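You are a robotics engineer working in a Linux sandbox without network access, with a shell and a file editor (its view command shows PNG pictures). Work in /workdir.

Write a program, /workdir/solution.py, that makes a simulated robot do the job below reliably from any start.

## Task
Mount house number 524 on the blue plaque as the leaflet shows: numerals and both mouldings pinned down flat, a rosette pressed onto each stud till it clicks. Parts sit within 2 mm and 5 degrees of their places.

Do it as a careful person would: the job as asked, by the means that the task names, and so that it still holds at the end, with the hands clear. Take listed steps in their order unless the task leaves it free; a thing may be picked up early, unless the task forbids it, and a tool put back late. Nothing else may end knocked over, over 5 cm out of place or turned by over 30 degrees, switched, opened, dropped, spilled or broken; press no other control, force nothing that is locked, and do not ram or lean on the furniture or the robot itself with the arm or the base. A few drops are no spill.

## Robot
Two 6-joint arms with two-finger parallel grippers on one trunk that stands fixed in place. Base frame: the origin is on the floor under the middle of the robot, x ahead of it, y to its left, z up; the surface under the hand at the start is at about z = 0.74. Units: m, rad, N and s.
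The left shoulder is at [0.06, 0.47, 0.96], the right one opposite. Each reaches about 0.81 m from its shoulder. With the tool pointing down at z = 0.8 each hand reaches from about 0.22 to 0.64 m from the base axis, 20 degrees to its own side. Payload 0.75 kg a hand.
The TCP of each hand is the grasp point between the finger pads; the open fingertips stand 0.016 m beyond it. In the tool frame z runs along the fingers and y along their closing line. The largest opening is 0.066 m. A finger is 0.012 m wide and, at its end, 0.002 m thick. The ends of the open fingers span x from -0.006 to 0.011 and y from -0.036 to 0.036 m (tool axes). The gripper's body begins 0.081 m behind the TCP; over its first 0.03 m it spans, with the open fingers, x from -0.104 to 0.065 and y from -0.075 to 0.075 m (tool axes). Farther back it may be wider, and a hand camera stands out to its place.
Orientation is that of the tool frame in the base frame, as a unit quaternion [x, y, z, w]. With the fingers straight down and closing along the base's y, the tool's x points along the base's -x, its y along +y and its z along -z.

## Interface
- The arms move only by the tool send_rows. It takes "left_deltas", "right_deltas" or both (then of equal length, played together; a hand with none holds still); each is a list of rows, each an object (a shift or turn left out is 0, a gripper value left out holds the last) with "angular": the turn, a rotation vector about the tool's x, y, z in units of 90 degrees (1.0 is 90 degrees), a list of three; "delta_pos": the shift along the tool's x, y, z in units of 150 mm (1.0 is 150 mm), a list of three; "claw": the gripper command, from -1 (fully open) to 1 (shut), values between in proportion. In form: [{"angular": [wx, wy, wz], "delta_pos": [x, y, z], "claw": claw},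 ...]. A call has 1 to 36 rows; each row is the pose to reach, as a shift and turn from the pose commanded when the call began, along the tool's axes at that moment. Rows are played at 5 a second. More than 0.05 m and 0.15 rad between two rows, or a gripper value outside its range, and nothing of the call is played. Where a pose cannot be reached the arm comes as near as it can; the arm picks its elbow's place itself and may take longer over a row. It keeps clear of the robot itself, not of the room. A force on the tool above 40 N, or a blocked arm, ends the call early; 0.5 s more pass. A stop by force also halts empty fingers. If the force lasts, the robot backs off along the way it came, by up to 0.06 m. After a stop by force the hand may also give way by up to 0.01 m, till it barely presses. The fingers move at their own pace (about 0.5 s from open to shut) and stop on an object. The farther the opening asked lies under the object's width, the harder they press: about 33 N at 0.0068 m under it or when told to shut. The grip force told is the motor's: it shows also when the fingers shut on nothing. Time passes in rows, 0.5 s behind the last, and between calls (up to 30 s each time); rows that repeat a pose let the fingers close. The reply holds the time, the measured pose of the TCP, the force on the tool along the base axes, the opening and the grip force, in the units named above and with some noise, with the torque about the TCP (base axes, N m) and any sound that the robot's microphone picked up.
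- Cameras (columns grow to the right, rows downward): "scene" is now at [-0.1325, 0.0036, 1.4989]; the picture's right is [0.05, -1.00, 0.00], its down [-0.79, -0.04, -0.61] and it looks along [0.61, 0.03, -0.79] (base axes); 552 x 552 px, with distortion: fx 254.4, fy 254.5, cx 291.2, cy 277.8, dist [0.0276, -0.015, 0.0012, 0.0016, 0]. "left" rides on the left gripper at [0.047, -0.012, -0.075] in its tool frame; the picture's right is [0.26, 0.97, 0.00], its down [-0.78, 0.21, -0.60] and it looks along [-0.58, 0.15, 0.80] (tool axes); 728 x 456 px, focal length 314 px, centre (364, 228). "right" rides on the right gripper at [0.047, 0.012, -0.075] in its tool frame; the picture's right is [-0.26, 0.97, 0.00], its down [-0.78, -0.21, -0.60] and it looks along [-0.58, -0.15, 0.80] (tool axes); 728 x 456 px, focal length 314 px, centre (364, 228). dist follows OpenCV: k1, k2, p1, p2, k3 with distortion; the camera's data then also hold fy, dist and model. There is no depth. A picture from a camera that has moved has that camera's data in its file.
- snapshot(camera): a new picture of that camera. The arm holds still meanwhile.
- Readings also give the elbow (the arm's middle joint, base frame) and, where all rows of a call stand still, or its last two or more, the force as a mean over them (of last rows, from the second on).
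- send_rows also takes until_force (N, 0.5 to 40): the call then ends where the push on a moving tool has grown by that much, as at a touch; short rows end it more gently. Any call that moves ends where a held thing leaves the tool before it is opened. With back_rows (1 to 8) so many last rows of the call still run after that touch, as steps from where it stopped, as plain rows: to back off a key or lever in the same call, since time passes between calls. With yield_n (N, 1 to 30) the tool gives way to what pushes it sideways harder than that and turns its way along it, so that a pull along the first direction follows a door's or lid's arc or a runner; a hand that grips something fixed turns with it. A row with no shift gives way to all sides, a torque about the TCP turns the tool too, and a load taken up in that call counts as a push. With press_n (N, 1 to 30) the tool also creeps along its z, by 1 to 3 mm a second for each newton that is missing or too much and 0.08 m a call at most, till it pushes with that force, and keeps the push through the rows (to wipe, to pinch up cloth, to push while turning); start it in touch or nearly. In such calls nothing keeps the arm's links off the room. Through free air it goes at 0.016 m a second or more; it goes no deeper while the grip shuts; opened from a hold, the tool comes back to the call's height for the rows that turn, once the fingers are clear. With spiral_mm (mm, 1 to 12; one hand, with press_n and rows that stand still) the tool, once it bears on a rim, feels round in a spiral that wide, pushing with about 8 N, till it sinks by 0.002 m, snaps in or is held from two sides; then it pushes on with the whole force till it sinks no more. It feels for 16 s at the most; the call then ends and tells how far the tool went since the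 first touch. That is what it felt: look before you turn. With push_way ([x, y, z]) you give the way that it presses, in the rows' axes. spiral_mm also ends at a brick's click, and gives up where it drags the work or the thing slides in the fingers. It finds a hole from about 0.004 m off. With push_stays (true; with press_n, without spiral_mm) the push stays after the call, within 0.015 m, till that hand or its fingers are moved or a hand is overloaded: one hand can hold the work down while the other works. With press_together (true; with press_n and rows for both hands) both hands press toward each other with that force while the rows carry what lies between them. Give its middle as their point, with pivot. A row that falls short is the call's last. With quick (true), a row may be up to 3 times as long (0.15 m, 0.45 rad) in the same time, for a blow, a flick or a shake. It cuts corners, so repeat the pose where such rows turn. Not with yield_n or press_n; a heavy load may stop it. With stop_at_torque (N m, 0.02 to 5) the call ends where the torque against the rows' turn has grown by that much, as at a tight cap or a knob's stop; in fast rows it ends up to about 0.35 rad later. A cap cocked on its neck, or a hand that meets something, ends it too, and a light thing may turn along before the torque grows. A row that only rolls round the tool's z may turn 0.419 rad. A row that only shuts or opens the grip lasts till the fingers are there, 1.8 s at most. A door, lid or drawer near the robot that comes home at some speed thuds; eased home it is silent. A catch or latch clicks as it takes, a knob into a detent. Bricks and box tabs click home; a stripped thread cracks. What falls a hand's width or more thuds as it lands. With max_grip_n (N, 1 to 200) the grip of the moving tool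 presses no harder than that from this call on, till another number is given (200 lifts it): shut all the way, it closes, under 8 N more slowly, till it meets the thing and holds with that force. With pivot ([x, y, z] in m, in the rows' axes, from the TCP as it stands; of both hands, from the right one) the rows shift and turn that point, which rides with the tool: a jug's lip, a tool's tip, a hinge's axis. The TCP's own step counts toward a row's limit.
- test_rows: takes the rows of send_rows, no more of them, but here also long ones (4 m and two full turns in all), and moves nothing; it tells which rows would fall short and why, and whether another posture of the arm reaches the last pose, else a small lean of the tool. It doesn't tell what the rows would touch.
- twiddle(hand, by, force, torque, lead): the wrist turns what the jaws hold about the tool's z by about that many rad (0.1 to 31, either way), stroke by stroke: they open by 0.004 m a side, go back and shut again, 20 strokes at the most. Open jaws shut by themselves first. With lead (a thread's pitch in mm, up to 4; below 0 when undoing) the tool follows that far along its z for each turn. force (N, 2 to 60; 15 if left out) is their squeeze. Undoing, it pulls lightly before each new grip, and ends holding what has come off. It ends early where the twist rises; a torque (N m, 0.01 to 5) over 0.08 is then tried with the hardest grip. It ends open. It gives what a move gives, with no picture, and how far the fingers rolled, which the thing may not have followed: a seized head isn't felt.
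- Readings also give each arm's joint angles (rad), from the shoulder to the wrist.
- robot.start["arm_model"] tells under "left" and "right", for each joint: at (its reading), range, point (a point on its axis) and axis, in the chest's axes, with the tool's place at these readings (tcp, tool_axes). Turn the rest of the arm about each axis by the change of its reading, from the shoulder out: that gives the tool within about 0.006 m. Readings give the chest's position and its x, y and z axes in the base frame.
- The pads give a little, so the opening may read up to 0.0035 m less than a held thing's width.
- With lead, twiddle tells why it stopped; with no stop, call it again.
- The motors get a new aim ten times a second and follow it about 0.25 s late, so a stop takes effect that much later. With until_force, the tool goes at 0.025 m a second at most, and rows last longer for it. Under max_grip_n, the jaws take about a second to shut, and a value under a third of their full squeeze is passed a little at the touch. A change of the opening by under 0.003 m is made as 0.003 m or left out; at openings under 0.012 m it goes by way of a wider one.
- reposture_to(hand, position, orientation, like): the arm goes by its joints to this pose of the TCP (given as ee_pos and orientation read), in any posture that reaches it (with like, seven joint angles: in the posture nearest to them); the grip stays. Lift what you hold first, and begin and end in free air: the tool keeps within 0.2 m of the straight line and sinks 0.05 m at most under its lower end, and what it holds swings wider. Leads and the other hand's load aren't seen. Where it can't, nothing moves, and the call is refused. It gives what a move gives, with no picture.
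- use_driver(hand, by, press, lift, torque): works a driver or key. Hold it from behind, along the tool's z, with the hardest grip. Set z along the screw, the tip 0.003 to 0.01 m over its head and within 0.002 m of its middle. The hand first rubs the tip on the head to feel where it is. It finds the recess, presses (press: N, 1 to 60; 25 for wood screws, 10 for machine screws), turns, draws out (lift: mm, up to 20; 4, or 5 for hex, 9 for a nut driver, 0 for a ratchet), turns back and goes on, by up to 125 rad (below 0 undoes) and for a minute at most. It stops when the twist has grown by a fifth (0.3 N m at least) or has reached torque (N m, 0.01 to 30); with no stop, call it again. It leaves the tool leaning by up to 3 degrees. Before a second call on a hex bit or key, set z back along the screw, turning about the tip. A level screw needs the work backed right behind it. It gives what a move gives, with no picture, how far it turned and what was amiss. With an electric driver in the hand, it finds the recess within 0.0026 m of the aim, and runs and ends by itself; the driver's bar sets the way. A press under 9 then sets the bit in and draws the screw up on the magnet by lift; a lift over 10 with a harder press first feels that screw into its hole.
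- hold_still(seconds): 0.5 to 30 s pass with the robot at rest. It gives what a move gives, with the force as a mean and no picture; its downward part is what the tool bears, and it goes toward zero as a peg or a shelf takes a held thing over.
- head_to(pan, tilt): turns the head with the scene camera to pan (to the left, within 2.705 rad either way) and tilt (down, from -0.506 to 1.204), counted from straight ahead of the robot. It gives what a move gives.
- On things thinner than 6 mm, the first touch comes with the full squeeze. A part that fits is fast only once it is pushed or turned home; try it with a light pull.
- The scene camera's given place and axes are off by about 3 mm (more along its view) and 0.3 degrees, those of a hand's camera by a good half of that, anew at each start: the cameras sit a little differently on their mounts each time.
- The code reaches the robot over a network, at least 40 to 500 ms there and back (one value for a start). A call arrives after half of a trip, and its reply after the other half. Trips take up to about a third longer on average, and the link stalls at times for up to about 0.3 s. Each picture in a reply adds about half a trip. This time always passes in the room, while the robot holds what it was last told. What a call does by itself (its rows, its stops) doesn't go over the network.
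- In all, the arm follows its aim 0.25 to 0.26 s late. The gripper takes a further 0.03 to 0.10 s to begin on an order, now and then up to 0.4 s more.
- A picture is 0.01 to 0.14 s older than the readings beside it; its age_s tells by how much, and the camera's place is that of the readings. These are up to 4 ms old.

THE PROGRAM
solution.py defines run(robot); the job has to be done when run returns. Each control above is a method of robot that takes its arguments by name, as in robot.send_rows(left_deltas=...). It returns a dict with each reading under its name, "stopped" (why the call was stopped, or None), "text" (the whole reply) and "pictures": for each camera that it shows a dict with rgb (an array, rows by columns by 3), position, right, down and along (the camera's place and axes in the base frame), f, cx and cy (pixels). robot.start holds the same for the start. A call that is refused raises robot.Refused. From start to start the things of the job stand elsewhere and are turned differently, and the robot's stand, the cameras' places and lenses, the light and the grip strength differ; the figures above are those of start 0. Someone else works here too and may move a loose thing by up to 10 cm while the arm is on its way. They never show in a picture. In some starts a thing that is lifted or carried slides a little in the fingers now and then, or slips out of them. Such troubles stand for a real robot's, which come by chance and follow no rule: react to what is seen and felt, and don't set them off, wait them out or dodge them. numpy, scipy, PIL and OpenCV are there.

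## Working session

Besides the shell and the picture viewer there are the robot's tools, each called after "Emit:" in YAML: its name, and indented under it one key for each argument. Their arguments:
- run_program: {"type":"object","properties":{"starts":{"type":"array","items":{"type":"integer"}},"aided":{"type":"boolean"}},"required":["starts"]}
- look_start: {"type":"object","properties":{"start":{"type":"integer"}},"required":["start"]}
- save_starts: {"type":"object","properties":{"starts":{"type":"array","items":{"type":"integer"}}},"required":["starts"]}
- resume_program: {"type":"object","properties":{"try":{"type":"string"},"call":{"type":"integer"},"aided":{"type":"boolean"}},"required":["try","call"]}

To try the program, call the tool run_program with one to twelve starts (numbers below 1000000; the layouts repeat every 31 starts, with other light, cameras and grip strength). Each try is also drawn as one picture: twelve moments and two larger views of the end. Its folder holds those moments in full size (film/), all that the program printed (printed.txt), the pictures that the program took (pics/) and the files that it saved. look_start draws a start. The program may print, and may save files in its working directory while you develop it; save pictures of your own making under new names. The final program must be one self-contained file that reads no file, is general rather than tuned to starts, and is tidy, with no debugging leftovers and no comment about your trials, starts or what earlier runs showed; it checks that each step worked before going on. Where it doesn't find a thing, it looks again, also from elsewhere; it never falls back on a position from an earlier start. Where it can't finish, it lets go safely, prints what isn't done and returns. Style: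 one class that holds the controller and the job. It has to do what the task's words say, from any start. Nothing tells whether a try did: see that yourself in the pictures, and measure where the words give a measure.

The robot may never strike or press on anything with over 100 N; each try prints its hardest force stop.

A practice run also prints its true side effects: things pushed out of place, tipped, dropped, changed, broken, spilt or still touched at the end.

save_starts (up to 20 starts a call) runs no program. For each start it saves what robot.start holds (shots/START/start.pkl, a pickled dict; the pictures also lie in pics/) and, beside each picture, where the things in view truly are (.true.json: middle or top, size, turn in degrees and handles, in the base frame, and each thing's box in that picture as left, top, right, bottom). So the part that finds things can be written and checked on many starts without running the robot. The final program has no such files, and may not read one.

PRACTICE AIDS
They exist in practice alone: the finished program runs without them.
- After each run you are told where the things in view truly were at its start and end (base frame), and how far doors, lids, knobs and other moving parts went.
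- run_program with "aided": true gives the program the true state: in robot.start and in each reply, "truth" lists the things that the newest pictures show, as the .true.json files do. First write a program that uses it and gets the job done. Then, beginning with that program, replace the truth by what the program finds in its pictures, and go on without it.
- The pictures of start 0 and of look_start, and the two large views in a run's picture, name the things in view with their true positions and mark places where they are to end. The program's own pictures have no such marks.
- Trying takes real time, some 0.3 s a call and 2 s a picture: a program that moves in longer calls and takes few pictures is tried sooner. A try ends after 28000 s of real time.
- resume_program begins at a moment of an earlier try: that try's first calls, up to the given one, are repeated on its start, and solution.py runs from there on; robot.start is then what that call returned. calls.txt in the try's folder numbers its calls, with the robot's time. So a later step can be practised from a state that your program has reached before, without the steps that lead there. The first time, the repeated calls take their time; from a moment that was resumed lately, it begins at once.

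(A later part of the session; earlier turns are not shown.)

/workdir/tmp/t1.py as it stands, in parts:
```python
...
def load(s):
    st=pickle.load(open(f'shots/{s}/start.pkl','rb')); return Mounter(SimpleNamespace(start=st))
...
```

```bash
cd /workdir && sed -n 1,420p core.py
```

```text
"""Mounts house number 524 on the blue plaque: numerals, mouldings, rosettes."""
from types import SimpleNamespace

import cv2
import numpy as np
from scipy import fft, ndimage
from scipy.spatial.transform import Rotation

MM = 1e-3
DEG = np.pi / 180
HANDS = ("left", "right")
JOINTS = [0, 1, 3, 4, 5, 6]
TABLE = 0.74
FULL_OPEN = 0.066
TIP = np.array([2.3, 0, 16.5]) * MM

BOARD_THICK = 18 * MM
BOARD = np.array([(s * (190 - 26 * (i % 2)), s * (-65 + 130 * i / 6)) for s in (1, -1) for i in range(7)]) * MM
RINGS = np.array([(-100, 51, 0), (100, 51, 0), (-100, -51, 0), (100, -51, 0), (-66.3, 29.7, 0), (-66.3, -26.1, 0),
                  (3.7, 29.6, 0), (3.7, -26.1, 0), (70.5, 29.7, 0), (75.7, -26.1, 0)]) * MM
HANGER = np.array([(-12, 65), (12, 65), (12, 80), (7, 88), (-7, 88), (-12, 80)]) * MM

BLADE = np.array([(7.5, 0.5, 17.5), (8, 2.5, 17.5), (-2.2, 0.5, 17.6), (-2.2, 2, 17.6), (-30, 8, -60), (-30, 27, -60),
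                  (13.8, 17.2, -14), (16, 27, -40), (19, 6, -38), (18, 8, -60)]) * MM
BLADE_EDGES = np.array([[(12.72, 14.36, -8), (8.25, 2.83, 16)], [(6, 0.49, 17.47), (-1.49, 0.49, 17.61)],
                        [(-4.07, 0.98, 12), (-17.32, 4.6, -25)]]) * MM
KNUCKLE = np.array([(x, y, z) for x, z in ((14, -37), (21, -39), (25.5, -44), (25, -51), (19, -58), (15, -66), (0, -66))
                    for y in (6, 27)]) * MM


def pose(position=(0, 0, 0), turn=(0, 0, 0)):
    """Rigid pose from a position and a rotation vector or matrix."""
    out = np.eye(4)
    turn = np.array(turn, float)
    out[:3, :3] = turn if turn.ndim == 2 else cv2.Rodrigues(turn)[0]
    out[:3, 3] = position
    return out


def inverse(frame):
    return pose(-frame[:3, :3].T @ frame[:3, 3], frame[:3, :3].T)


def twist(frame):
    """Position and rotation vector of a pose, as six numbers."""
    return np.r_[frame[:3, 3], Rotation.from_matrix(frame[:3, :3]).as_rotvec()]


def nudged(frame, step):
    return frame @ pose(step[:3], step[3:])


def raised(frame, height):
    return pose((0, 0, height)) @ frame


def flat(x, y, z, yaw):
    return pose((x, y, z), (0, 0, yaw))


def heading(frame):
    return np.arctan2(frame[1, 0], frame[0, 0])


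def carry(frame, points):
    return points @ frame[:3, :3].T + frame[:3, 3]


def unit(vectors):
    return vectors / np.maximum(np.linalg.norm(vectors, axis=-1, keepdims=True), 1e-12)


def at_height(points, z):
    return np.c_[points, np.full(len(points), z)]


def wrap(angle):
    return (angle + np.pi) % (2 * np.pi) - np.pi


def whiteness(rgb):
    return np.log(rgb.min(-1) + 12)


def goldness(rgb):
    return np.log((rgb[..., 0] + 12) / (rgb[..., 2] + 12))


def blueness(rgb):
    return -goldness(rgb)


def darkness(rgb):
    return -np.log(rgb.max(-1) + 12)


def shape(cue, outline=None, thick=0.0, solid=None, lines=None, spacing=1.5 * MM, blur=1.0, border=5 * MM):
    """A thing as the cameras see it: an outline with a thickness, a convex solid or some straight edges."""
    return SimpleNamespace(cue=cue, outline=outline, thick=thick, solid=solid, lines=lines,
                           spacing=spacing, blur=blur, border=border)


FINGERS_DOWN = pose(turn=np.diag([-1.0, 1, -1]))
PLAQUE = shape(blueness, BOARD, BOARD_THICK, spacing=4 * MM, blur=2.0, border=20 * MM)
FACE = TABLE + BOARD_THICK


class Mounter:
    # ---------------------------------------------------------------- kinematics
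    def __init__(self, robot):
        self.robot = robot
        self.now = robot.start
        self.arms = {hand: self.describe_arm(hand) for hand in HANDS}
        self.trace = []
        self.state = np.zeros(23)
        self.spread = np.diag(np.r_[[0.05] * 6, [0.03] * 4, [0.05] * 6, [0.03] * 4, 1, 1, 1] ** 2)

    def describe_arm(self, hand):
        model, chest = self.now["arm_model"][hand], np.array(self.now["chest position"])
        arm = SimpleNamespace(
            hand=hand, at=np.array(model["at"])[JOINTS], limits=np.array(model["range"])[JOINTS],
            points=np.array(model["point"])[JOINTS] + chest, axes=unit(np.array(model["axis"])[JOINTS]),
            home=pose(model["tcp"] + chest, Rotation.from_matrix(np.array(model["tool_axes"]).T).as_matrix()),
            slot=slice(0, 10) if hand == "left" else slice(10, 20))
        arm.shoulder = arm.points[1]
        arm.told_mount = inverse(self.read_tool(arm)) @ self.told_camera(self.now["pictures"][hand])
        arm.mount = arm.told_mount
        arm.command = arm.at.copy()
        arm.play = np.array([[2.0, 15, 10, 2, 4, 3]] * 2) * 1e-3
        arm.claw = -1.0
        return arm

    @staticmethod
    def forward(arm, q):
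        """Tool pose and Jacobian for joint angles."""
        frame, axes, points = np.eye(4), np.empty((6, 3)), np.empty((6, 3))
        for i in range(6):
            axes[i], points[i] = frame[:3, :3] @ arm.axes[i], carry(frame, arm.points[i])
            joint = pose(turn=arm.axes[i] * (q[i] - arm.at[i]))
            joint[:3, 3] = arm.points[i] - joint[:3, :3] @ arm.points[i]
            frame = frame @ joint
        frame = frame @ arm.home
        return frame, np.vstack([np.cross(axes, frame[:3, 3] - points).T, axes.T])

    @staticmethod
    def pose_error(goal, frame):
        return np.r_[goal[:3, 3] - frame[:3, 3], twist(goal @ inverse(frame))[3:]]

    def solve(self, arm, goal, q):
        """Joint angles near q that put the tool at the goal, or None."""
        q = np.array(q, float)
        for _ in range(40):
            frame, jacobian = self.forward(arm, q)
            error = self.pose_error(goal, frame)
            if np.abs(error).max() < 1e-6:
                return q
            step = np.linalg.solve(jacobian.T @ jacobian + 1e-6 * np.eye(6), jacobian.T @ error)
            q += step * min(1, 0.4 / np.abs(step).max())
        return None

    def bend(self, arm, q, state=None):
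        """How far the true joint angles lie from the ones that are read: offsets and sag under gravity."""
        terms = (self.state if state is None else state)[arm.slot]
        frame, jacobian = self.forward(arm, q)
        lever = jacobian[2] - 0.12 * np.cross(jacobian[3:].T, frame[:3, 2])[:, 2]
        return terms[:6] + np.r_[0, terms[6:], 0] * lever

    def true_tool(self, arm, q=None, state=None):
        q = self.joints(arm) if q is None else q
        return self.forward(arm, q + self.bend(arm, q, state))[0]

    def read_tool(self, arm):
        return pose(self.now[arm.hand + "_ee_pos"], Rotation.from_quat(self.now[arm.hand + "_orientation"]).as_matrix())

    def joints(self, arm):
        """The joint readings, sharpened by the finer reading of the tool's place."""
        q = np.array(self.now[arm.hand + "_joint angles"])[JOINTS]
        frame, jacobian = self.forward(arm, q)
        weighted = jacobian.T / np.r_[[1e-4] * 3, [8e-4] * 3] ** 2
        return q + np.linalg.solve(weighted @ jacobian + np.eye(6) / 6e-4 ** 2, weighted @ self.pose_error(self.read_tool(arm), frame))

    def posture(self, arm, goal, near=None):
        """Joint readings at which the tool is truly at the goal, or None if that is out of easy reach."""
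        wrist = carry(goal, np.array([0, 0, -0.2])) - arm.shoulder
        if not 0.2 < np.linalg.norm(wrist) < 0.597:
            return None
        side = np.sign(arm.axes[0, 2])
        azimuth = np.arctan2(wrist[1], wrist[0])
        seed = np.array([side * azimuth, 0.5, 1.3, 0, 1.34, side * wrap(azimuth - heading(goal @ FINGERS_DOWN))])
        q = self.solve(arm, goal, seed if near is None else near)
        if q is None:
            return None
        q -= self.bend(arm, q - self.bend(arm, q))
        if near is None:
            q[5] = wrap(q[5])
        inside = np.all(q > arm.limits[:, 0] + 0.05) and np.all(q < arm.limits[:, 1] - 0.05)
        return q if inside and q[2] > 0.3 else None

    # ---------------------------------------------------------------- pictures
    @staticmethod
    def told_camera(picture):
        axes = np.array([picture["right"], picture["down"], picture["along"]]).T
        return pose(picture["position"], Rotation.from_matrix(axes).as_matrix())

    def make_view(self, camera, picture):
        """An undistorted picture with its camera's pose and a mask of what the fingers leave free."""
        rgb, f, centre = picture["rgb"], picture["f"], np.array([picture["cx"], picture["cy"]])
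        if picture.get("dist") is not None:
            lens = np.array([[f, 0, centre[0]], [0, picture.get("fy", f), centre[1]], [0, 0, 1]])
            ideal = np.array([[f, 0, centre[0]], [0, f, centre[1]], [0, 0, 1]])
            rgb = cv2.undistort(rgb, lens, np.array(picture["dist"], float), None, ideal)
        view = SimpleNamespace(rgb=rgb.astype(np.float32), f=f, centre=centre, camera=self.told_camera(picture),
                               free=np.zeros(rgb.shape[:2], np.uint8), arm=self.arms.get(camera))
        view.free[3:-3, 3:-3] = 1
        if view.arm:
            arm = view.arm
            view.q = self.solve(arm, view.camera @ inverse(arm.told_mount), self.joints(arm))
            view.camera = self.true_tool(arm, view.q) @ arm.mount
            view.gap = self.gap(arm)
            for side in (1, -1):
                for piece in (BLADE, KNUCKLE):
                    corners = self.project(view, inverse(arm.mount), (piece + [0, view.gap / 2, 0]) * [1, side, 1])
                    hull = cv2.convexHull(corners.round().astype(np.int32))
                    cv2.fillConvexPoly(view.free, hull, 0)
                    cv2.polylines(view.free, [hull], True, 0, 7)
        return view

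    def gap(self, arm):
        return self.now[arm.hand + "_finger_gap"]

    def look(self, camera):
        return self.make_view(camera, self.robot.snapshot(camera=camera)["pictures"][camera])

    @staticmethod
    def project(view, seen, points):
        local = carry(seen, points)
        return local[..., :2] / np.maximum(local[..., 2:], 1e-3) * view.f + view.centre

    @staticmethod
    def sample(image, pixels):
        pixels = np.clip(pixels, -9, 9999).astype(np.float32)
        return cv2.remap(image, pixels[..., 0], pixels[..., 1], cv2.INTER_LINEAR)

    def top_view(self, view, seen, half, step):
        """The picture resampled on the plane z = 0 of a frame, its mask, and the place of each sample."""
        xs, ys = (np.arange(-n, n + 1) * step for n in np.round(np.array(half) / step))
        places = np.stack(np.broadcast_arrays(xs[None], ys[:, None], 0.0), -1)
        pixels = self.project(view, seen, places)
        return self.sample(view.rgb, pixels), self.sample(view.free, pixels) > 0, places

    # ---------------------------------------------------------------- fitting shapes to pictures
    def silhouette(self, view, seen, shape):
        """Points on the edges by which a shape shows against its background, with their outward normals in the picture."""
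        if shape.solid is not None:
            pixels = self.project(view, seen, shape.solid)
            order = cv2.convexHull(pixels.astype(np.float32), returnPoints=False)[:, 0]
            start, end = shape.solid[order], shape.solid[np.roll(order, -1)]
            outward = 1
        elif shape.lines is not None:
            start, end, outward = shape.lines[:, 0], shape.lines[:, 1], -1
        else:
            start = at_height(shape.outline, 0)
            end = np.roll(start, -1, 0)
            outward = -1
        counts = np.ceil(np.linalg.norm(end - start, axis=1) / shape.spacing).astype(int)
        edge = np.repeat(np.arange(len(start)), counts)
        share = np.concatenate([(np.arange(n) + 0.5) / n for n in counts])
        points, along = start[edge] + (end - start)[edge] * share[:, None], unit(end - start)[edge]
        if shape.solid is None and shape.lines is None:
            eye = inverse(seen)[:3, 3]
            facing = ((eye - points)[:, :2] * along[:, [1, 0]] * [1, -1]).sum(1) > 0
            foot = points - [0, 0, shape.thick]
            clear = np.ones(len(points), bool)
            polygon = (shape.outline / MM).astype(np.float32)
            for rise in (0.3, 0.65, 1.0):
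                ray = (foot + (eye - foot) * rise * shape.thick / (eye[2] + shape.thick)) / MM
                clear &= [cv2.pointPolygonTest(polygon, (x, y), False) < 0 for x, y, _ in ray]
            points = np.where(facing[:, None], foot, points)
            keep = clear | ~facing
            points, along = points[keep], along[keep]
        pixels = self.project(view, seen, points)
        tangent = unit(self.project(view, seen, points + 1e-4 * along) - pixels)
        return points, pixels, outward * tangent[:, [1, 0]] * [1, -1]

    def find_edges(self, view, pixels, normals, reach, cue):
        """For each edge point: how far along its normal the picture's edge lies, and how plain it is."""
        steps = np.arange(-reach - 3, reach + 3.1, 0.5)
        line = pixels[:, None] + steps[:, None] * normals[:, None]
        across = (normals[:, [1, 0]] * [1, -1])[:, None]
        profile = sum(self.sample(view.rgb, line + k * across) for k in (-1, 0, 1)) / 3
        slope = np.linalg.norm(ndimage.gaussian_filter1d(profile, 1.6, axis=1, order=1), axis=2)
        level = cue(ndimage.gaussian_filter1d(profile, 1.2, axis=1))
        free = self.sample(view.free, line) > 0
        drop = (level[:, 2:-10] - level[:, 10:-2]) * free[:, 2:-10] * free[:, 10:-2]
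        before, peak, after = slope[:, 5:-7], slope[:, 6:-6], slope[:, 7:-5]
        score = np.clip(drop, 0, 0.8) * (peak >= before) * (peak > after) * np.sqrt(peak)
        best = np.arange(len(pixels)), (score * np.exp(-(steps[6:-6] / reach) ** 2)).argmax(1)
        curve = np.minimum(before[best] + after[best] - 2 * peak[best], -1e-6)
        offset = steps[6:-6][best[1]] + np.clip(0.25 * (before[best] - after[best]) / curve, -0.5, 0.5)
        return offset, np.clip((drop[best] - 0.08) / 0.25, 0, 1) * (score[best] > 0)

    @staticmethod
    def pixel_slopes(view, seen, points):
        """How the pixels of points move with a small shift and turn of their frame."""
        local = carry(seen, points)
        lens = np.zeros((len(points), 2, 3))
        lens[:, 0, 0] = lens[:, 1, 1] = 1
        lens[:, :, 2] = -local[:, :2] / local[:, 2:]
        shift = (lens * (view.f / local[:, 2, None, None])) @ seen[:3, :3]
        return np.concatenate([shift, np.cross(points[:, None], shift)], axis=2)

    def fit(self, view, guess, shape, spread, reaches=(8, 5, 3, 2, 2), marks=None, start=None):
        """Refines a shape's pose in the camera's frame on its edges, and on marks (points, pixels) if given."""
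        seen = guess if start is None else start
        stiffness = np.linalg.inv(spread if np.ndim(spread) == 2 else np.diag(np.square(spread)))
        result = SimpleNamespace(seen=guess, info=np.zeros((6, 6)), support=0.0, count=0)
        for reach in reaches:
            points, pixels, normals = self.silhouette(view, seen, shape)
            visible = np.all([self.sample(view.free, (pixels + k * normals)[None])[0] > 0 for k in (-2, 2)], axis=0)
            if not visible.any():
                return result
            points, pixels, normals = points[visible], pixels[visible], normals[visible]
            offset, plain = self.find_edges(view, pixels, normals, reach, shape.cue)
            found = pixels + offset[:, None] * normals
            for _ in range(4):
                miss = ((found - self.project(view, seen, points)) * normals).sum(1)
                slopes = (self.pixel_slopes(view, seen, points) * normals[:, :, None]).sum(1)
                weight = plain / (1 + (miss / (0.3 * reach)) ** 2) ** 2 / shape.blur ** 2
                if marks is not None and len(marks[0]):
                    off = marks[1] - self.project(view, seen, marks[0])
                    trust = 1 / (1 + (off ** 2).sum(1) / (0.5 * reach) ** 2) ** 2 / 0.25 ** 2
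                    slopes = np.vstack([slopes, self.pixel_slopes(view, seen, marks[0]).reshape(-1, 6)])
                    miss, weight = np.r_[miss, off.ravel()], np.r_[weight, np.repeat(trust, 2)]
                info = (slopes.T * weight) @ slopes
                pull = (slopes.T * weight) @ miss - stiffness @ twist(inverse(guess) @ seen)
                seen = nudged(seen, np.linalg.solve(info + stiffness, pull))
            agree = (np.abs(miss[:len(points)]) < 1.0) & (plain > 0.2)
            result = SimpleNamespace(seen=seen, info=info, support=agree.mean(), count=int(agree.sum()))
        return result

    def search(self, view, middle, half, shape, step, yaws, count=1):
        """The best matches of a shape's outline lying flat around a place: (score, pose), best first."""
        frame = pose(middle)
        rgb, free, places = self.top_view(view, inverse(view.camera) @ frame, half, step)
        level = shape.cue(rgb) * free
        radius = int(np.linalg.norm(shape.outline, axis=1).max() / step + shape.border / step + 2)
        size = [fft.next_fast_len(n + 2 * radius, True) for n in free.shape]
        spectra = [fft.rfft2(layer.astype(np.float32), size) for layer in (free, level, level ** 2)]
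        best, best_yaw = np.full(free.shape, -1.0), np.zeros(free.shape)
        for yaw in yaws:
            corners = carry(flat(0, 0, 0, yaw), at_height(shape.outline, 0))[:, :2]
            body = np.zeros((2 * radius + 1,) * 2, np.uint8)
            cv2.fillPoly(body, [np.round((radius - corners / step) * 16).astype(np.int32)], 1, shift=4)
            window = cv2.distanceTransform(1 - body, cv2.DIST_L2, 3) <= shape.border / step
            kernels = [fft.rfft2(layer.astype(np.float32), size) for layer in (window, body)]
            area, total, squares, inner, product = (
                fft.irfft2(spectra[i] * kernels[k], size)[radius:radius + free.shape[0], radius:radius + free.shape[1]]
                for i, k in ((0, 0), (1, 0), (2, 0), (0, 1), (1, 1)))
            area = np.maximum(area, 1)
            scatter = np.maximum(squares - total ** 2 / area, 0) + 0.05 ** 2 * area
            score = (product - total * inner / area) / np.sqrt(scatter * np.maximum(inner - inner ** 2 / area, 1))
            score *= np.clip(1.6 * area / window.sum(), 0, 1)
            best_yaw[score > best] = yaw
            best = np.maximum(best, score)
        peaks = np.argwhere(best == ndimage.maximum_filter(best, 2 * int(0.012 / step) + 1))
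        peaks = sorted(map(tuple, peaks), key=lambda peak: -best[peak])[:count]
        return [(best[peak], frame @ flat(*places[peak], best_yaw[peak])) for peak in peaks]

    def find_rings(self, view, seen):
        """Places, on the plaque's face, of all that looks like a brass ring."""
        step = 0.4 * MM
        rgb, free, places = self.top_view(view, seen, (0.15, 0.1), step)
        radius = np.hypot(*np.mgrid[-16:17, -16:17]) * step
        ring = cv2.GaussianBlur(((radius < 4.7 * MM) - 1.1 * (radius < 2.5 * MM)).astype(np.float32), (0, 0), 1.3)
        score = np.pad(cv2.matchTemplate(rgb[..., 0], ring, cv2.TM_CCOEFF_NORMED), 16)
        peaks = (score == ndimage.maximum_filter(score, 15)) & (score > 0.7) & ndimage.minimum_filter(free, 21)
        found = []
        for row, col in np.argwhere(peaks):
            lines = score[row, col - 1:col + 2], score[row - 1:row + 2, col]
            shift = [(a - c) / min(2 * (a + c - 2 * b), -1e-9) for a, b, c in lines]
            found.append(places[row, col] + np.r_[shift, 0] * step)
        return np.array(found).reshape(-1, 3)

    # ---------------------------------------------------------------- calibration
    def calibrate_mount(self, arm, picture):
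        """Finds how the camera sits on the hand from the edges of the fingers in its picture."""
        view = self.make_view(arm.hand, picture)
        view.free[3:-3, 3:-3] = 1
        edges = BLADE_EDGES + [0, view.gap / 2, 0]
        fingers = shape(darkness, lines=np.r_[edges, edges[:, ::-1] * [1, -1, 1]], spacing=2 * MM)
        guess = inverse(arm.told_mount)
        to_camera = self.adjoint(arm.told_mount)
        spread = to_camera @ np.diag(np.r_[[1.5 * MM] * 3, [0.12 * DEG] * 3] ** 2) @ to_camera.T
        found = self.fit(view, guess, fingers, spread, (18, 12, 8, 5, 3, 2, 2))
        if found.support > 0.6:
            arm.mount = inverse(found.seen)
        return found.support

    @staticmethod
    def adjoint(frame):
        """Turns a small motion given in a frame into the same motion given in its parent."""
        out = np.zeros((6, 6))
        out[:3, :3] = out[3:, 3:] = frame[:3, :3]
        out[:3, 3:] = np.cross(frame[:3, 3], frame[:3, :3].T).T
        return out

    def plaque_frame(self, state=None):
        x, y, yaw = (self.state if state is None else state)[20:]
        return flat(x, y, FACE, yaw)

    def reset_plaque(self, frame, shift, turn):
        self.state[20:] = frame[0, 3], frame[1, 3], heading(frame)
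        self.spread[20:], self.spread[:, 20:] = 0, 0
        self.spread[20:, 20:] = np.diag(np.array([shift, shift, turn]) ** 2)

    def expected_plaque(self, view, state):
        """The plaque's pose in the camera's frame for a state, and how it changes with the state."""
        def seen(trial):
            return inverse(self.true_tool(view.arm, view.q, trial) @ view.arm.mount) @ self.plaque_frame(trial)
```

```bash
cd /workdir && sed -n 420,600p core.py; cat shapes0.py; cat tmp/t1.py; cat tmp/t3.py; cat tmp/mont.py
```

```text
        middle, slopes = seen(state), np.zeros((6, len(state)))
        for i in np.r_[view.arm.slot, 20:23]:
            slopes[:, i] = twist(inverse(middle) @ seen(state + 1e-5 * np.eye(len(state))[i])) / 1e-5
        return middle, slopes

    def sight_plaque(self, view, least=3):
        """Measures the plaque in a hand's picture and learns the arm's errors from it; None if it isn't seen."""
        guess, slopes = self.expected_plaque(view, self.state)
        to_plaque = self.adjoint(inverse(guess) @ inverse(view.arm.mount))
        wobble = to_plaque @ np.diag(np.r_[[0.4 * MM] * 3, [0.15 * DEG] * 3] ** 2) @ to_plaque.T
        spread = slopes @ self.spread @ slopes.T + wobble
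        seen, marks = self.match_rings(view, guess, spread)
        if len(marks[0]) < least:
            return None
        found = self.fit(view, guess, PLAQUE, spread, (4, 3, 2), marks, seen)
        found.rings = len(marks[0])
        if found.count < 15 or found.support < 0.4:
            return None
        info = np.linalg.solve(np.eye(6) + found.info @ wobble, found.info)
        measured = twist(inverse(guess) @ found.seen)
        measured += np.linalg.pinv(found.info + 1e-3 * np.linalg.inv(spread)) @ np.linalg.solve(spread, measured)
        gain = self.spread @ slopes.T @ np.linalg.solve(np.eye(6) + info @ slopes @ self.spread @ slopes.T, info)
        state = self.state + gain @ measured
        for _ in range(2):
            middle, slopes = self.expected_plaque(view, state)
            gain = self.spread @ slopes.T @ np.linalg.solve(np.eye(6) + info @ slopes @ self.spread @ slopes.T, info)
            miss = twist(inverse(middle) @ found.seen) + measured - twist(inverse(guess) @ found.seen)
            state = self.state + gain @ (miss + slopes @ (state - self.state))
        self.state = state
        self.spread = self.spread - gain @ slopes @ self.spread
        view.camera = self.true_tool(view.arm, view.q) @ view.arm.mount
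        found.frame = view.camera @ found.seen
        return found

    def match_rings(self, view, guess, spread):
        """Pairs the rings in a picture with the plaque's holes: the pose that this gives, and the pairs."""
        pixels = self.project(view, guess, self.find_rings(view, guess))
        stiffness = np.linalg.inv(spread)
        best = (0.0, guess, (RINGS[:0], pixels[:0]))
        for first in np.ndindex(len(RINGS), len(pixels)):
            pairs, seen, score = [first], guess, 0.0
            while True:
                rings, found = (list(side) for side in zip(*pairs))
                slopes = self.pixel_slopes(view, seen, RINGS)
                used = slopes[rings].reshape(-1, 6) / 0.5
                doubt = np.linalg.inv(used.T @ used + stiffness)
                for _ in range(3):
                    miss = (pixels[found] - self.project(view, seen, RINGS[rings])).ravel() / 0.5
                    seen = nudged(seen, doubt @ (used.T @ miss - stiffness @ twist(inverse(guess) @ seen)))
                moved = twist(inverse(guess) @ seen)
                score = 14 * len(pairs) - moved @ stiffness @ moved - miss @ miss
                if score > best[0]:
                    best = (score, seen, (RINGS[rings], pixels[found]))
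                if score < -16:
                    break
                off = pixels[None] - self.project(view, seen, RINGS)[:, None]
                gates = np.linalg.inv(slopes @ doubt @ slopes.transpose(0, 2, 1) + 0.8 ** 2 * np.eye(2))
                cost = np.einsum("rpi,rij,rpj->rp", off, gates, off)
                cost[rings], cost[:, found] = np.inf, np.inf
                if cost.min() > 12:
                    break
                pairs.append(np.unravel_index(cost.argmin(), cost.shape))
        return best[1:]

    def survey_plaque(self, view):
        """The plaque's pose from the scene camera, or None."""
        score, frame = self.search(view, (0.45, 0, FACE), (0.33, 0.5), PLAQUE, 5 * MM, np.arange(0, 180, 4) * DEG)[0]
        if score < 0.6:
            return None
        found = self.fit(view, inverse(view.camera) @ frame, PLAQUE, [0.01, 0.01, 1e-4, 1e-4, 1e-4, 0.1], (4, 3, 2))
        frame = view.camera @ found.seen
        tab = np.array([(x, y, z) for x in (-7, 0, 7) for y in (72, 77, 82) for z in (-12,)]) * MM
        sides = [frame, frame @ flat(0, 0, 0, np.pi)]
        gold = [np.sort(goldness(self.sample(view.rgb, self.project(view, inverse(view.camera) @ side, tab)[None]))[0])[-4:].mean()
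                for side in sides]
        self.gold = gold
        return sides[int(np.argmax(gold))]

    # ---------------------------------------------------------------- motion
    def droop(self, arm, q):
        """The middle of the band in which friction holds each joint, as reading less command."""
        frame, jacobian = self.forward(arm, q)
        return -np.array([0, 0.042, 0.03, 0, 0, 0]) * jacobian[2]

    def send(self, arm, commands, claw=None, **options):
        """Plays joint commands as rows."""
        arm.claw = arm.claw if claw is None else claw
        for first in range(0, len(commands), 36):
            origin, rows = inverse(self.forward(arm, arm.command)[0]), []
            for q in commands[first:first + 36]:
                step = twist(origin @ self.forward(arm, q)[0])
                rows.append({"delta_pos": (step[:3] / 0.15).tolist(), "angular": (step[3:] / (np.pi / 2)).tolist()})
                if claw is not None:
                    rows[-1]["claw"] = float(claw)
            self.now = self.robot.send_rows(**{arm.hand + "_deltas": rows}, **options)
            arm.command = np.array(q)
            if self.now["stopped"] or "out of reach" in self.now["text"]:
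                return False
        return True

    def follow(self, arm, path, claw=None, learn=0.0):
        """Leads the joints along a path, each command ahead by the joint's play, and ends with the commands centred."""
        start = last = self.joints(arm)
        way, commands = np.zeros(6), []
        for q in path:
            way = np.where(np.abs(q - last) > 5e-4, np.sign(q - last), way)
            last = np.where(np.abs(q - last) > 5e-4, q, last)
            commands.append(q - self.droop(arm, q) + way * np.where(way > 0, *arm.play))
        rest = path[-1] - self.droop(arm, path[-1])
        done = self.send(arm, commands + commands[-1:] * 2 + [rest], claw)
        if done and learn:
            short = way * (path[-1] - self.joints(arm))
            arm.play += learn * np.clip(short, -0.006, 0.006) * [way > 0, way < 0]
        return done

    def line(self, arm, start, end, step):
        """Joint angles that take the tool from one posture to another in a straight line."""
        (a, _), (b, _) = self.forward(arm, start), self.forward(arm, end)
        turn = np.abs(end - start).max()
        count = int(max(1, np.ceil(np.linalg.norm(b[:3, 3] - a[:3, 3]) / step), np.ceil(turn / 0.09)))
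        path = []
        for share in np.arange(1, count + 1) / count:
            q = start + share * (end - start)
            frame = self.forward(arm, q)[0]
            frame[:3, 3] = a[:3, 3] + share * (b[:3, 3] - a[:3, 3])
            straight = self.solve(arm, frame, q)
            path.append(straight if straight is not None and straight[2] > 0.28 else q)
        return path

    def move(self, arm, *goals, step=0.025, claw=None):
        """Takes the tool through true poses."""
        path, q = [], self.joints(arm)
        for goal in goals:
            end = self.posture(arm, goal)
            if end is None:
                raise ValueError("out of reach")
            path += self.line(arm, q, end, step)
            q = end
        return self.follow(arm, path, claw)

    def trim(self, arm, goal, point=TIP, scales=(0.3 * MM, 0.3 * MM, 1.0 * MM, 0.6 * DEG, 0.6 * DEG, 0.3 * DEG), tries=5):
        """Brings a point of the tool finely to where a pose would have it, sparing the sticky joints where it can."""
        for attempt in range(tries + 1):
            q = self.joints(arm)
            frame = self.true_tool(arm, q) @ pose(point)
            jacobian = self.forward(arm, q + self.bend(arm, q))[1]
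            jacobian[:3] += np.cross(jacobian[3:].T, frame[:3, :3] @ point).T
            error = self.pose_error(goal @ pose(point), frame)
            self.trace.append(error)
            error, jacobian = error / scales, jacobian / np.array(scales)[:, None]
            if np.abs(error).max() < 1 or attempt == tries:
                break
            choices = []
            for free in np.ndindex(2, 2, 2, 2, 2, 2):
                step = np.linalg.lstsq(jacobian * free, error, rcond=None)[0]
                choices.append((np.sum((jacobian @ step - error) ** 2) + np.dot(free, [0.4, 1.5, 1.5, 0.2, 0.2, 0.2]), step))
            step = min(choices, key=lambda choice: choice[0])[1]
            self.follow(arm, [q + step], learn=0.8)
        return np.abs(error).max() < 1.5

    def resync(self, arm):
        """Gives the arm an absolute command, from which the rows can count again."""
        q = self.joints(arm)
        arm.command = q - self.droop(arm, q)
        frame = self.forward(arm, arm.command)[0]
        self.now = self.robot.reposture_to(hand=arm.hand, position=frame[:3, 3].tolist(), like=list(self.now[arm.hand + "_joint angles"]),
                                           orientation=Rotation.from_matrix(frame[:3, :3]).as_quat().tolist())

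    def grip(self, arm, opening, rows=3, **options):
        return self.send(arm, [arm.command] * rows, np.clip(1 - 2 * opening / FULL_OPEN, -1, 1), **options)
import numpy as np
def P(pts,cx,cy,s=0.2*68/66.6): 
    a=(np.array(pts,float)-[cx,cy])*[s,-s]
    area=np.sum(a[:,0]*np.roll(a[:,1],-1)-a[:,1]*np.roll(a[:,0],-1))
    return (a if area>0 else a[::-1])*1e-3
G={'five':P([(503,57),(692,57),(692,138),(563,138),(560,184),(572,173),(590,166),(615,164),(645,168),(675,185),(697,213),(708,245),(710,275),(705,310),(690,345),(665,372),(632,386),(597,389),(560,385),(525,370),(497,343),(483,310),(479,276),(549,276),(551,295),(560,312),(575,321),(592,323),(610,319),(624,307),(631,288),(632,268),(628,248),(616,233),(598,227),(578,229),(563,238),(556,248),(492,238)],594.5,223),
'two':P([(484,836),(484,805),(488,780),(500,755),(520,728),(550,698),(585,665),(612,640),(628,620),(632,600),(626,582),(613,573),(598,571),(580,575),(567,587),(561,605),(561,625),(488,625),(487,600),(493,565),(510,535),(538,513),(570,504),(602,502),(635,505),(668,518),(693,542),(708,572),(714,603),(711,635),(699,665),(678,692),(650,715),(620,737),(598,754),(716,754),(716,836)],600,669),
'four':P([(554,957),(628,957),(624,985),(612,1020),(592,1060),(567,1102),(536,1152),(606,1152),(606,1085),(625,1050),(638,1018),(645,989),(679,989),(678,1152),(713,1152),(713,1224),(677,1224),(677,1291),(605,1291),(605,1224),(483,1224),(483,1150),(505,1105),(525,1058),(542,1005)],598,1124)}
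import sys; sys.path.insert(0,'.')
from core import *
import pickle, json, time
np.set_printoptions(suppress=True,linewidth=200)
def load(s):
    st=pickle.load(open(f'shots/{s}/start.pkl','rb')); return Mounter(SimpleNamespace(start=st))
def draw(m,view,seen,sh,im=None,col=(255,0,0),k=1):
    if im is None: im=cv2.resize(view.rgb.astype('u1'),None,fx=k,fy=k,interpolation=cv2.INTER_CUBIC)
    P,u,n=m.silhouette(view,seen,sh)
    for a,b in zip(u,n):
        if np.abs(a).max()<2000:
            a=(a+.5)*k-.5; cv2.line(im,tuple((a*16).astype(int)),tuple(((a+b*3)*16).astype(int)),col,1,shift=4)
    return im
if __name__=='__main__':
    # refine the finger's three tip edges over all start pictures
    from scipy.optimize import least_squares
    obs=[]
    views=[]
    for s in range(40):
        m=load(s)
        for h in HANDS:
            v=m.make_view(h,m.now['pictures'][h]); v.free[3:-3,3:-3]=1; views.append((m,v,inverse(v.arm.mount)))
    ims=[]
    for m,v,T in views[:6]:
        im=None
        for sg in (1,-1): im=draw(m,v,T,shape(solid=(BLADE+[0,v.gap/2,0])*[1,sg,1]),im)
        ims.append(im[90:330,130:600])
    cv2.imwrite('tmp/m.png',np.vstack([np.hstack(ims[:3]),np.hstack(ims[3:])])[:,:,::-1])
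    print(np.array([twist(inverse(views[i%2][2])) if 0 else np.r_[twist(inverse(T))[:3]*1e3, twist(inverse(T))[3:]/DEG] for i,(m,v,T) in enumerate(views)]).reshape(40,2,6).std(0).round(2))
    print(np.array([np.r_[twist(inverse(T))[:3]*1e3, twist(inverse(T))[3:]/DEG] for i,(m,v,T) in enumerate(views)]).reshape(40,2,6).mean(0).round(2))
import sys; sys.path.insert(0,'tmp')
from t1 import *
def truth(s,name):
    return [t for c in ('scene','left','right') for t in json.load(open(f'shots/{s}/pics/000_{c}.true.json'))['things'] if t['name']==name]
def true_plaque(t): return flat(t['centre'][0],t['centre'][1],FACE,t['yaw']*DEG)@pose((0,-.012,0))
if __name__=='__main__':
  for s in range(40):
    m=load(s); t0=time.time()
    sup=[m.calibrate_mount(m.arms[h],m.now['pictures'][h]) for h in HANDS]
    v=m.make_view('scene',m.now['pictures']['scene']); f=m.survey_plaque(v); T=true_plaque(truth(s,'blue house plaque')[0])
    if f is None: print(s,'none'); continue
    e=twist(inverse(T)@f); t1=time.time()
    m.reset_plaque(f,.006,.03)
    v=m.make_view('left',m.now['pictures']['left']); r=m.sight_plaque(v)
    print(s,np.round(sup,2),(e[:2]*1e3).round(1),round(e[5]/DEG,1),np.round(m.gold,2),'|',r and (r.rings,round(r.support,2),r.count),(m.state[:6]*1e3).round(0),round(t1-t0,1),round(time.time()-t1,1))
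import sys, cv2, numpy as np
# mont.py out cols scale files...
out, cols, sc = sys.argv[1], int(sys.argv[2]), float(sys.argv[3])
ims=[]
for f in sys.argv[4:]:
    im=cv2.imread(f)
    if 'scene' not in f and 'pics' in f: im=im[::-1,::-1].copy()
    im=cv2.resize(im,None,fx=sc,fy=sc,interpolation=cv2.INTER_CUBIC if sc>1 else cv2.INTER_AREA)
    cv2.putText(im,f.split('/')[-1][:-4],(5,18),0,0.55,(0,0,255),2)
    ims.append(im)
H=max(i.shape[0] for i in ims); W=max(i.shape[1] for i in ims)
ims=[cv2.copyMakeBorder(i,0,H-i.shape[0],0,W-i.shape[1],0) for i in ims]
while len(ims)%cols: ims.append(np.zeros_like(ims[0]))
cv2.imwrite(out,np.vstack([np.hstack(ims[i:i+cols]) for i in range(0,len(ims),cols)]))
```

View /workdir/start0/pics/000_scene.png

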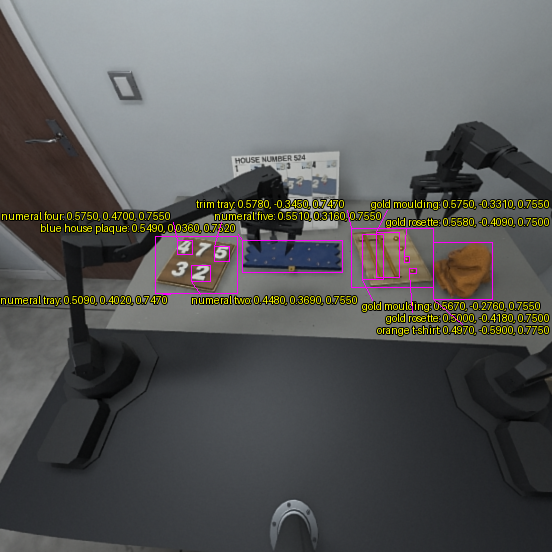

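```bash
cd /workdir && ls runs runs/006_start0 && ls runs/006_start0/pics | head -20 && head -20 runs/006_start0/calls.txt && cat runs/006_start0/pics/001_*.json | head -50; python3 - <<'E'
import json
t=json.load(open('shots/0/pics/000_scene.true.json'))
for x in t['things']: print(x)
E
cat base_explore.py | head -60
```

```text
runs:
002_start1
004_start0
005_start6
006_start0

runs/006_start0:
calls.txt
film
film.png
log.pkl
pics
printed.txt
solution.py
000_left.json
000_left.png
000_right.json
000_right.png
000_scene.json
000_scene.png
008_left.json
008_left.png
010_left.json
010_left.png
012_left.json
012_left.png
015_left.json
015_left.png
017_left.json
017_left.png
020_right.json
020_right.png
023_right.json
023_right.png
1 1.9 s reposture_to
2 5.5 s send_rows
3 6.9 s reposture_to
4 10.5 s send_rows
5 11.7 s send_rows
6 11.7 s snapshot
7 13.1 s send_rows
8 13.2 s snapshot
9 14.6 s send_rows
10 14.7 s snapshot
11 16.1 s send_rows
12 16.1 s snapshot
13 17.5 s send_rows
14 17.6 s snapshot
15 19.2 s send_rows
16 20.4 s send_rows
17 20.4 s snapshot
18 21.9 s send_rows
19 21.9 s snapshot
20 23.3 s send_rows
{'name': 'blue house plaque', 'centre': [0.549, 0.036, 0.752], 'size': [0.38, 0.154, 0.024], 'yaw': 90.0, 'tilt': 0, 'foot_top_z': [0.74, 0.764], 'box': [242, 240, 342, 272]}
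{'name': 'numeral five', 'centre': [0.551, 0.316, 0.755], 'size': [0.047, 0.068, 0.02], 'yaw': -99.0, 'tilt': 0, 'foot_top_z': [0.745, 0.765], 'box': [214, 246, 229, 261]}
{'name': 'numeral two', 'centre': [0.448, 0.369, 0.755], 'size': [0.047, 0.068, 0.02], 'yaw': -99.0, 'tilt': 0, 'foot_top_z': [0.745, 0.765], 'box': [191, 265, 210, 281]}
{'name': 'numeral four', 'centre': [0.575, 0.47, 0.755], 'size': [0.047, 0.068, 0.02], 'yaw': -99.0, 'tilt': 0, 'foot_top_z': [0.745, 0.765], 'box': [177, 240, 192, 254]}
{'name': 'gold moulding', 'centre': [0.567, -0.276, 0.755], 'size': [0.23, 0.012, 0.02], 'yaw': 9.0, 'tilt': 0, 'foot_top_z': [0.745, 0.765], 'box': [362, 234, 383, 279]}
{'name': 'gold moulding', 'centre': [0.575, -0.331, 0.755], 'size': [0.23, 0.012, 0.02], 'yaw': 9.0, 'tilt': 0, 'foot_top_z': [0.745, 0.765], 'box': [376, 232, 399, 277]}
{'name': 'gold rosette', 'centre': [0.5, -0.418, 0.75], 'size': [0.02, 0.02, 0.012], 'yaw': 99.0, 'tilt': 0, 'foot_top_z': [0.744, 0.756], 'box': [409, 268, 416, 273]}
{'name': 'gold rosette', 'centre': [0.558, -0.409, 0.75], 'size': [0.02, 0.02, 0.012], 'yaw': 99.0, 'tilt': 0, 'foot_top_z': [0.744, 0.756], 'box': [404, 256, 409, 262]}
{'name': 'gold rosette', 'centre': [0.615, -0.4, 0.75], 'size': [0.02, 0.02, 0.012], 'yaw': 99.0, 'tilt': 0, 'foot_top_z': [0.744, 0.756]}
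{'name': 'gold rosette', 'centre': [0.673, -0.392, 0.75], 'size': [0.02, 0.02, 0.012], 'yaw': 99.0, 'tilt': 0, 'foot_top_z': [0.744, 0.756]}
{'name': 'trim tray', 'centre': [0.578, -0.345, 0.747], 'size': [0.23, 0.28, 0.015], 'yaw': -81.0, 'tilt': 0, 'foot_top_z': [0.74, 0.754], 'box': [351, 228, 433, 287]}
{'name': 'orange t-shirt', 'centre': [0.497, -0.59, 0.775], 'corners': [[0.388, -0.522, 0.744], [0.469, -0.69, 0.746], [0.599, -0.653, 0.747], [0.535, -0.505, 0.75]], 'top_z': 0.867, 'own_corners': [[0.416, -0.585, 0.742], [0.492, -0.567, 0.741], [0.513, -0.688, 0.741], [0.436, -0.517, 0.743]], 'lies_open': 0.17, 'neck': [0.589, -0.643, 0.742], 'box': [433, 242, 492, 299]}
{'name': 'numeral tray', 'centre': [0.509, 0.402, 0.747], 'size': [0.23, 0.24, 0.015], 'yaw': -99.0, 'tilt': 0, 'foot_top_z': [0.74, 0.754], 'box': [155, 236, 237, 293]}
import numpy as np, pickle, time
from scipy.spatial.transform import Rotation as Rot
np.set_printoptions(suppress=True, linewidth=200)
IDX=[0,1,3,4,5,6]
def pose(p, R):
    T=np.eye(4); T[:3,:3]=R; T[:3,3]=p; return T
def down(yaw=0.0, pitch=0.0, roll=0.0):
    """tool down; yaw about base z; pitch>0 swings the fingers toward -tool x."""
    return Rot.from_euler('ZYX', [yaw,-pitch,roll], degrees=True).as_matrix() @ np.diag([-1., 1, -1])
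class Kin:
    def __init__(s, m, chest=(0,0,0.96)):
        s.at=np.array(m['at'])[IDX]; s.pt=np.array(m['point'])[IDX]+chest
        s.ax=np.array(m['axis'])[IDX]; s.ax/=np.linalg.norm(s.ax,axis=1)[:,None]
        s.rng=np.array(m['range'])[IDX]
        s.T=np.eye(4); s.T[:3,:3]=Rot.from_matrix(np.array(m['tool_axes']).T).as_matrix(); s.T[:3,3]=np.array(m['tcp'])+chest
    def fk(s,q,jac=False):
        R=np.eye(3); t=np.zeros(3); A=[];P=[]
        for i in range(6):
            A.append(R@s.ax[i]); P.append(R@s.pt[i]+t)
            Ri=Rot.from_rotvec(s.ax[i]*(q[i]-s.at[i])).as_matrix()
            t=t+R@(s.pt[i]-Ri@s.pt[i]); R=R@Ri
        T=np.eye(4); T[:3,:3]=R@s.T[:3,:3]; T[:3,3]=R@s.T[:3,3]+t
        if jac:
            A=np.array(A);P=np.array(P)
            return T, np.vstack([np.cross(A,T[:3,3]-P).T,A.T])
        return T
    def ik(s,T,q):
        q=np.array(q,float)
        for _ in range(60):
            F,J=s.fk(q,True)
            e=np.r_[T[:3,3]-F[:3,3],Rot.from_matrix(T[:3,:3]@F[:3,:3].T).as_rotvec()]
            if np.abs(e).max()<1e-7: break
            dq=np.linalg.solve(J.T@J+1e-6*np.eye(6),J.T@e); q+=dq*min(1,0.3/np.abs(dq).max())
        ok=np.abs(e).max()<1e-4 and q[2]>0.15 and np.all(q>s.rng[:,0]) and np.all(q<s.rng[:,1])
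        return q, ok
class Ex:
    def __init__(s, robot):
        s.r = robot; s.last = robot.start; s.cmd = {}; s.log = [('start', robot.start, {})]; s.K={}; s.qc={}
        for h in ('left', 'right'):
            s.K[h]=Kin(robot.start['arm_model'][h]); s.cmd[h]=s.meas(h); s.qc[h]=s.q(h)
    def meas(s,h): return pose(s.last[h+'_ee_pos'], Rot.from_quat(s.last[h+'_orientation']).as_matrix())
    def q(s,h): return s.K[h].ik(s.meas(h), np.array(s.last[h+'_joint angles'])[IDX])[0]
    def keep(s, r, tag=''):
        s.log.append((tag, r, {h:s.cmd[h].copy() for h in s.cmd}))
        if 'left_ee_pos' in r: s.last = r
        return r
    def show(s, h):
        T=s.cmd[h]; r=s.last; M=s.meas(h)
        extra=[l for l in r['text'].split('\n') if not l.startswith(('t:','left_','right_','chest','head pan','left joints allow','right joints allow'))]
        print(h[0], r['t'], T[:3,3].round(3), 'e', ((M[:3,3]-T[:3,3])*1e3).round(1), 'dq', ((s.q(h)-s.qc[h])*1e3).round(1), 'F', r[h+'_contact_force'], 'gap', r[h+'_finger_gap'], r[h+'_grasp_force'], r['stopped'] or '', extra or '')
    def rows(s,h,Ts,claw=None):
        T0=np.linalg.inv(s.cmd[h]); rows=[]
        for T in Ts:
            D=T0@T
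            row=dict(delta_pos=(D[:3,3]/0.15).tolist(), angular=(Rot.from_matrix(D[:3,:3]).as_rotvec()/(np.pi/2)).tolist())
            if claw is not None: row['claw']=claw
            rows.append(row)
        return rows
    def play(s,h,Ts,claw=None,**kw):
        r=s.r.send_rows(**{h+'_deltas': s.rows(h,Ts,claw)}, **kw)cat: 'runs/006_start0/pics/001_*.json': No such file or directory
```

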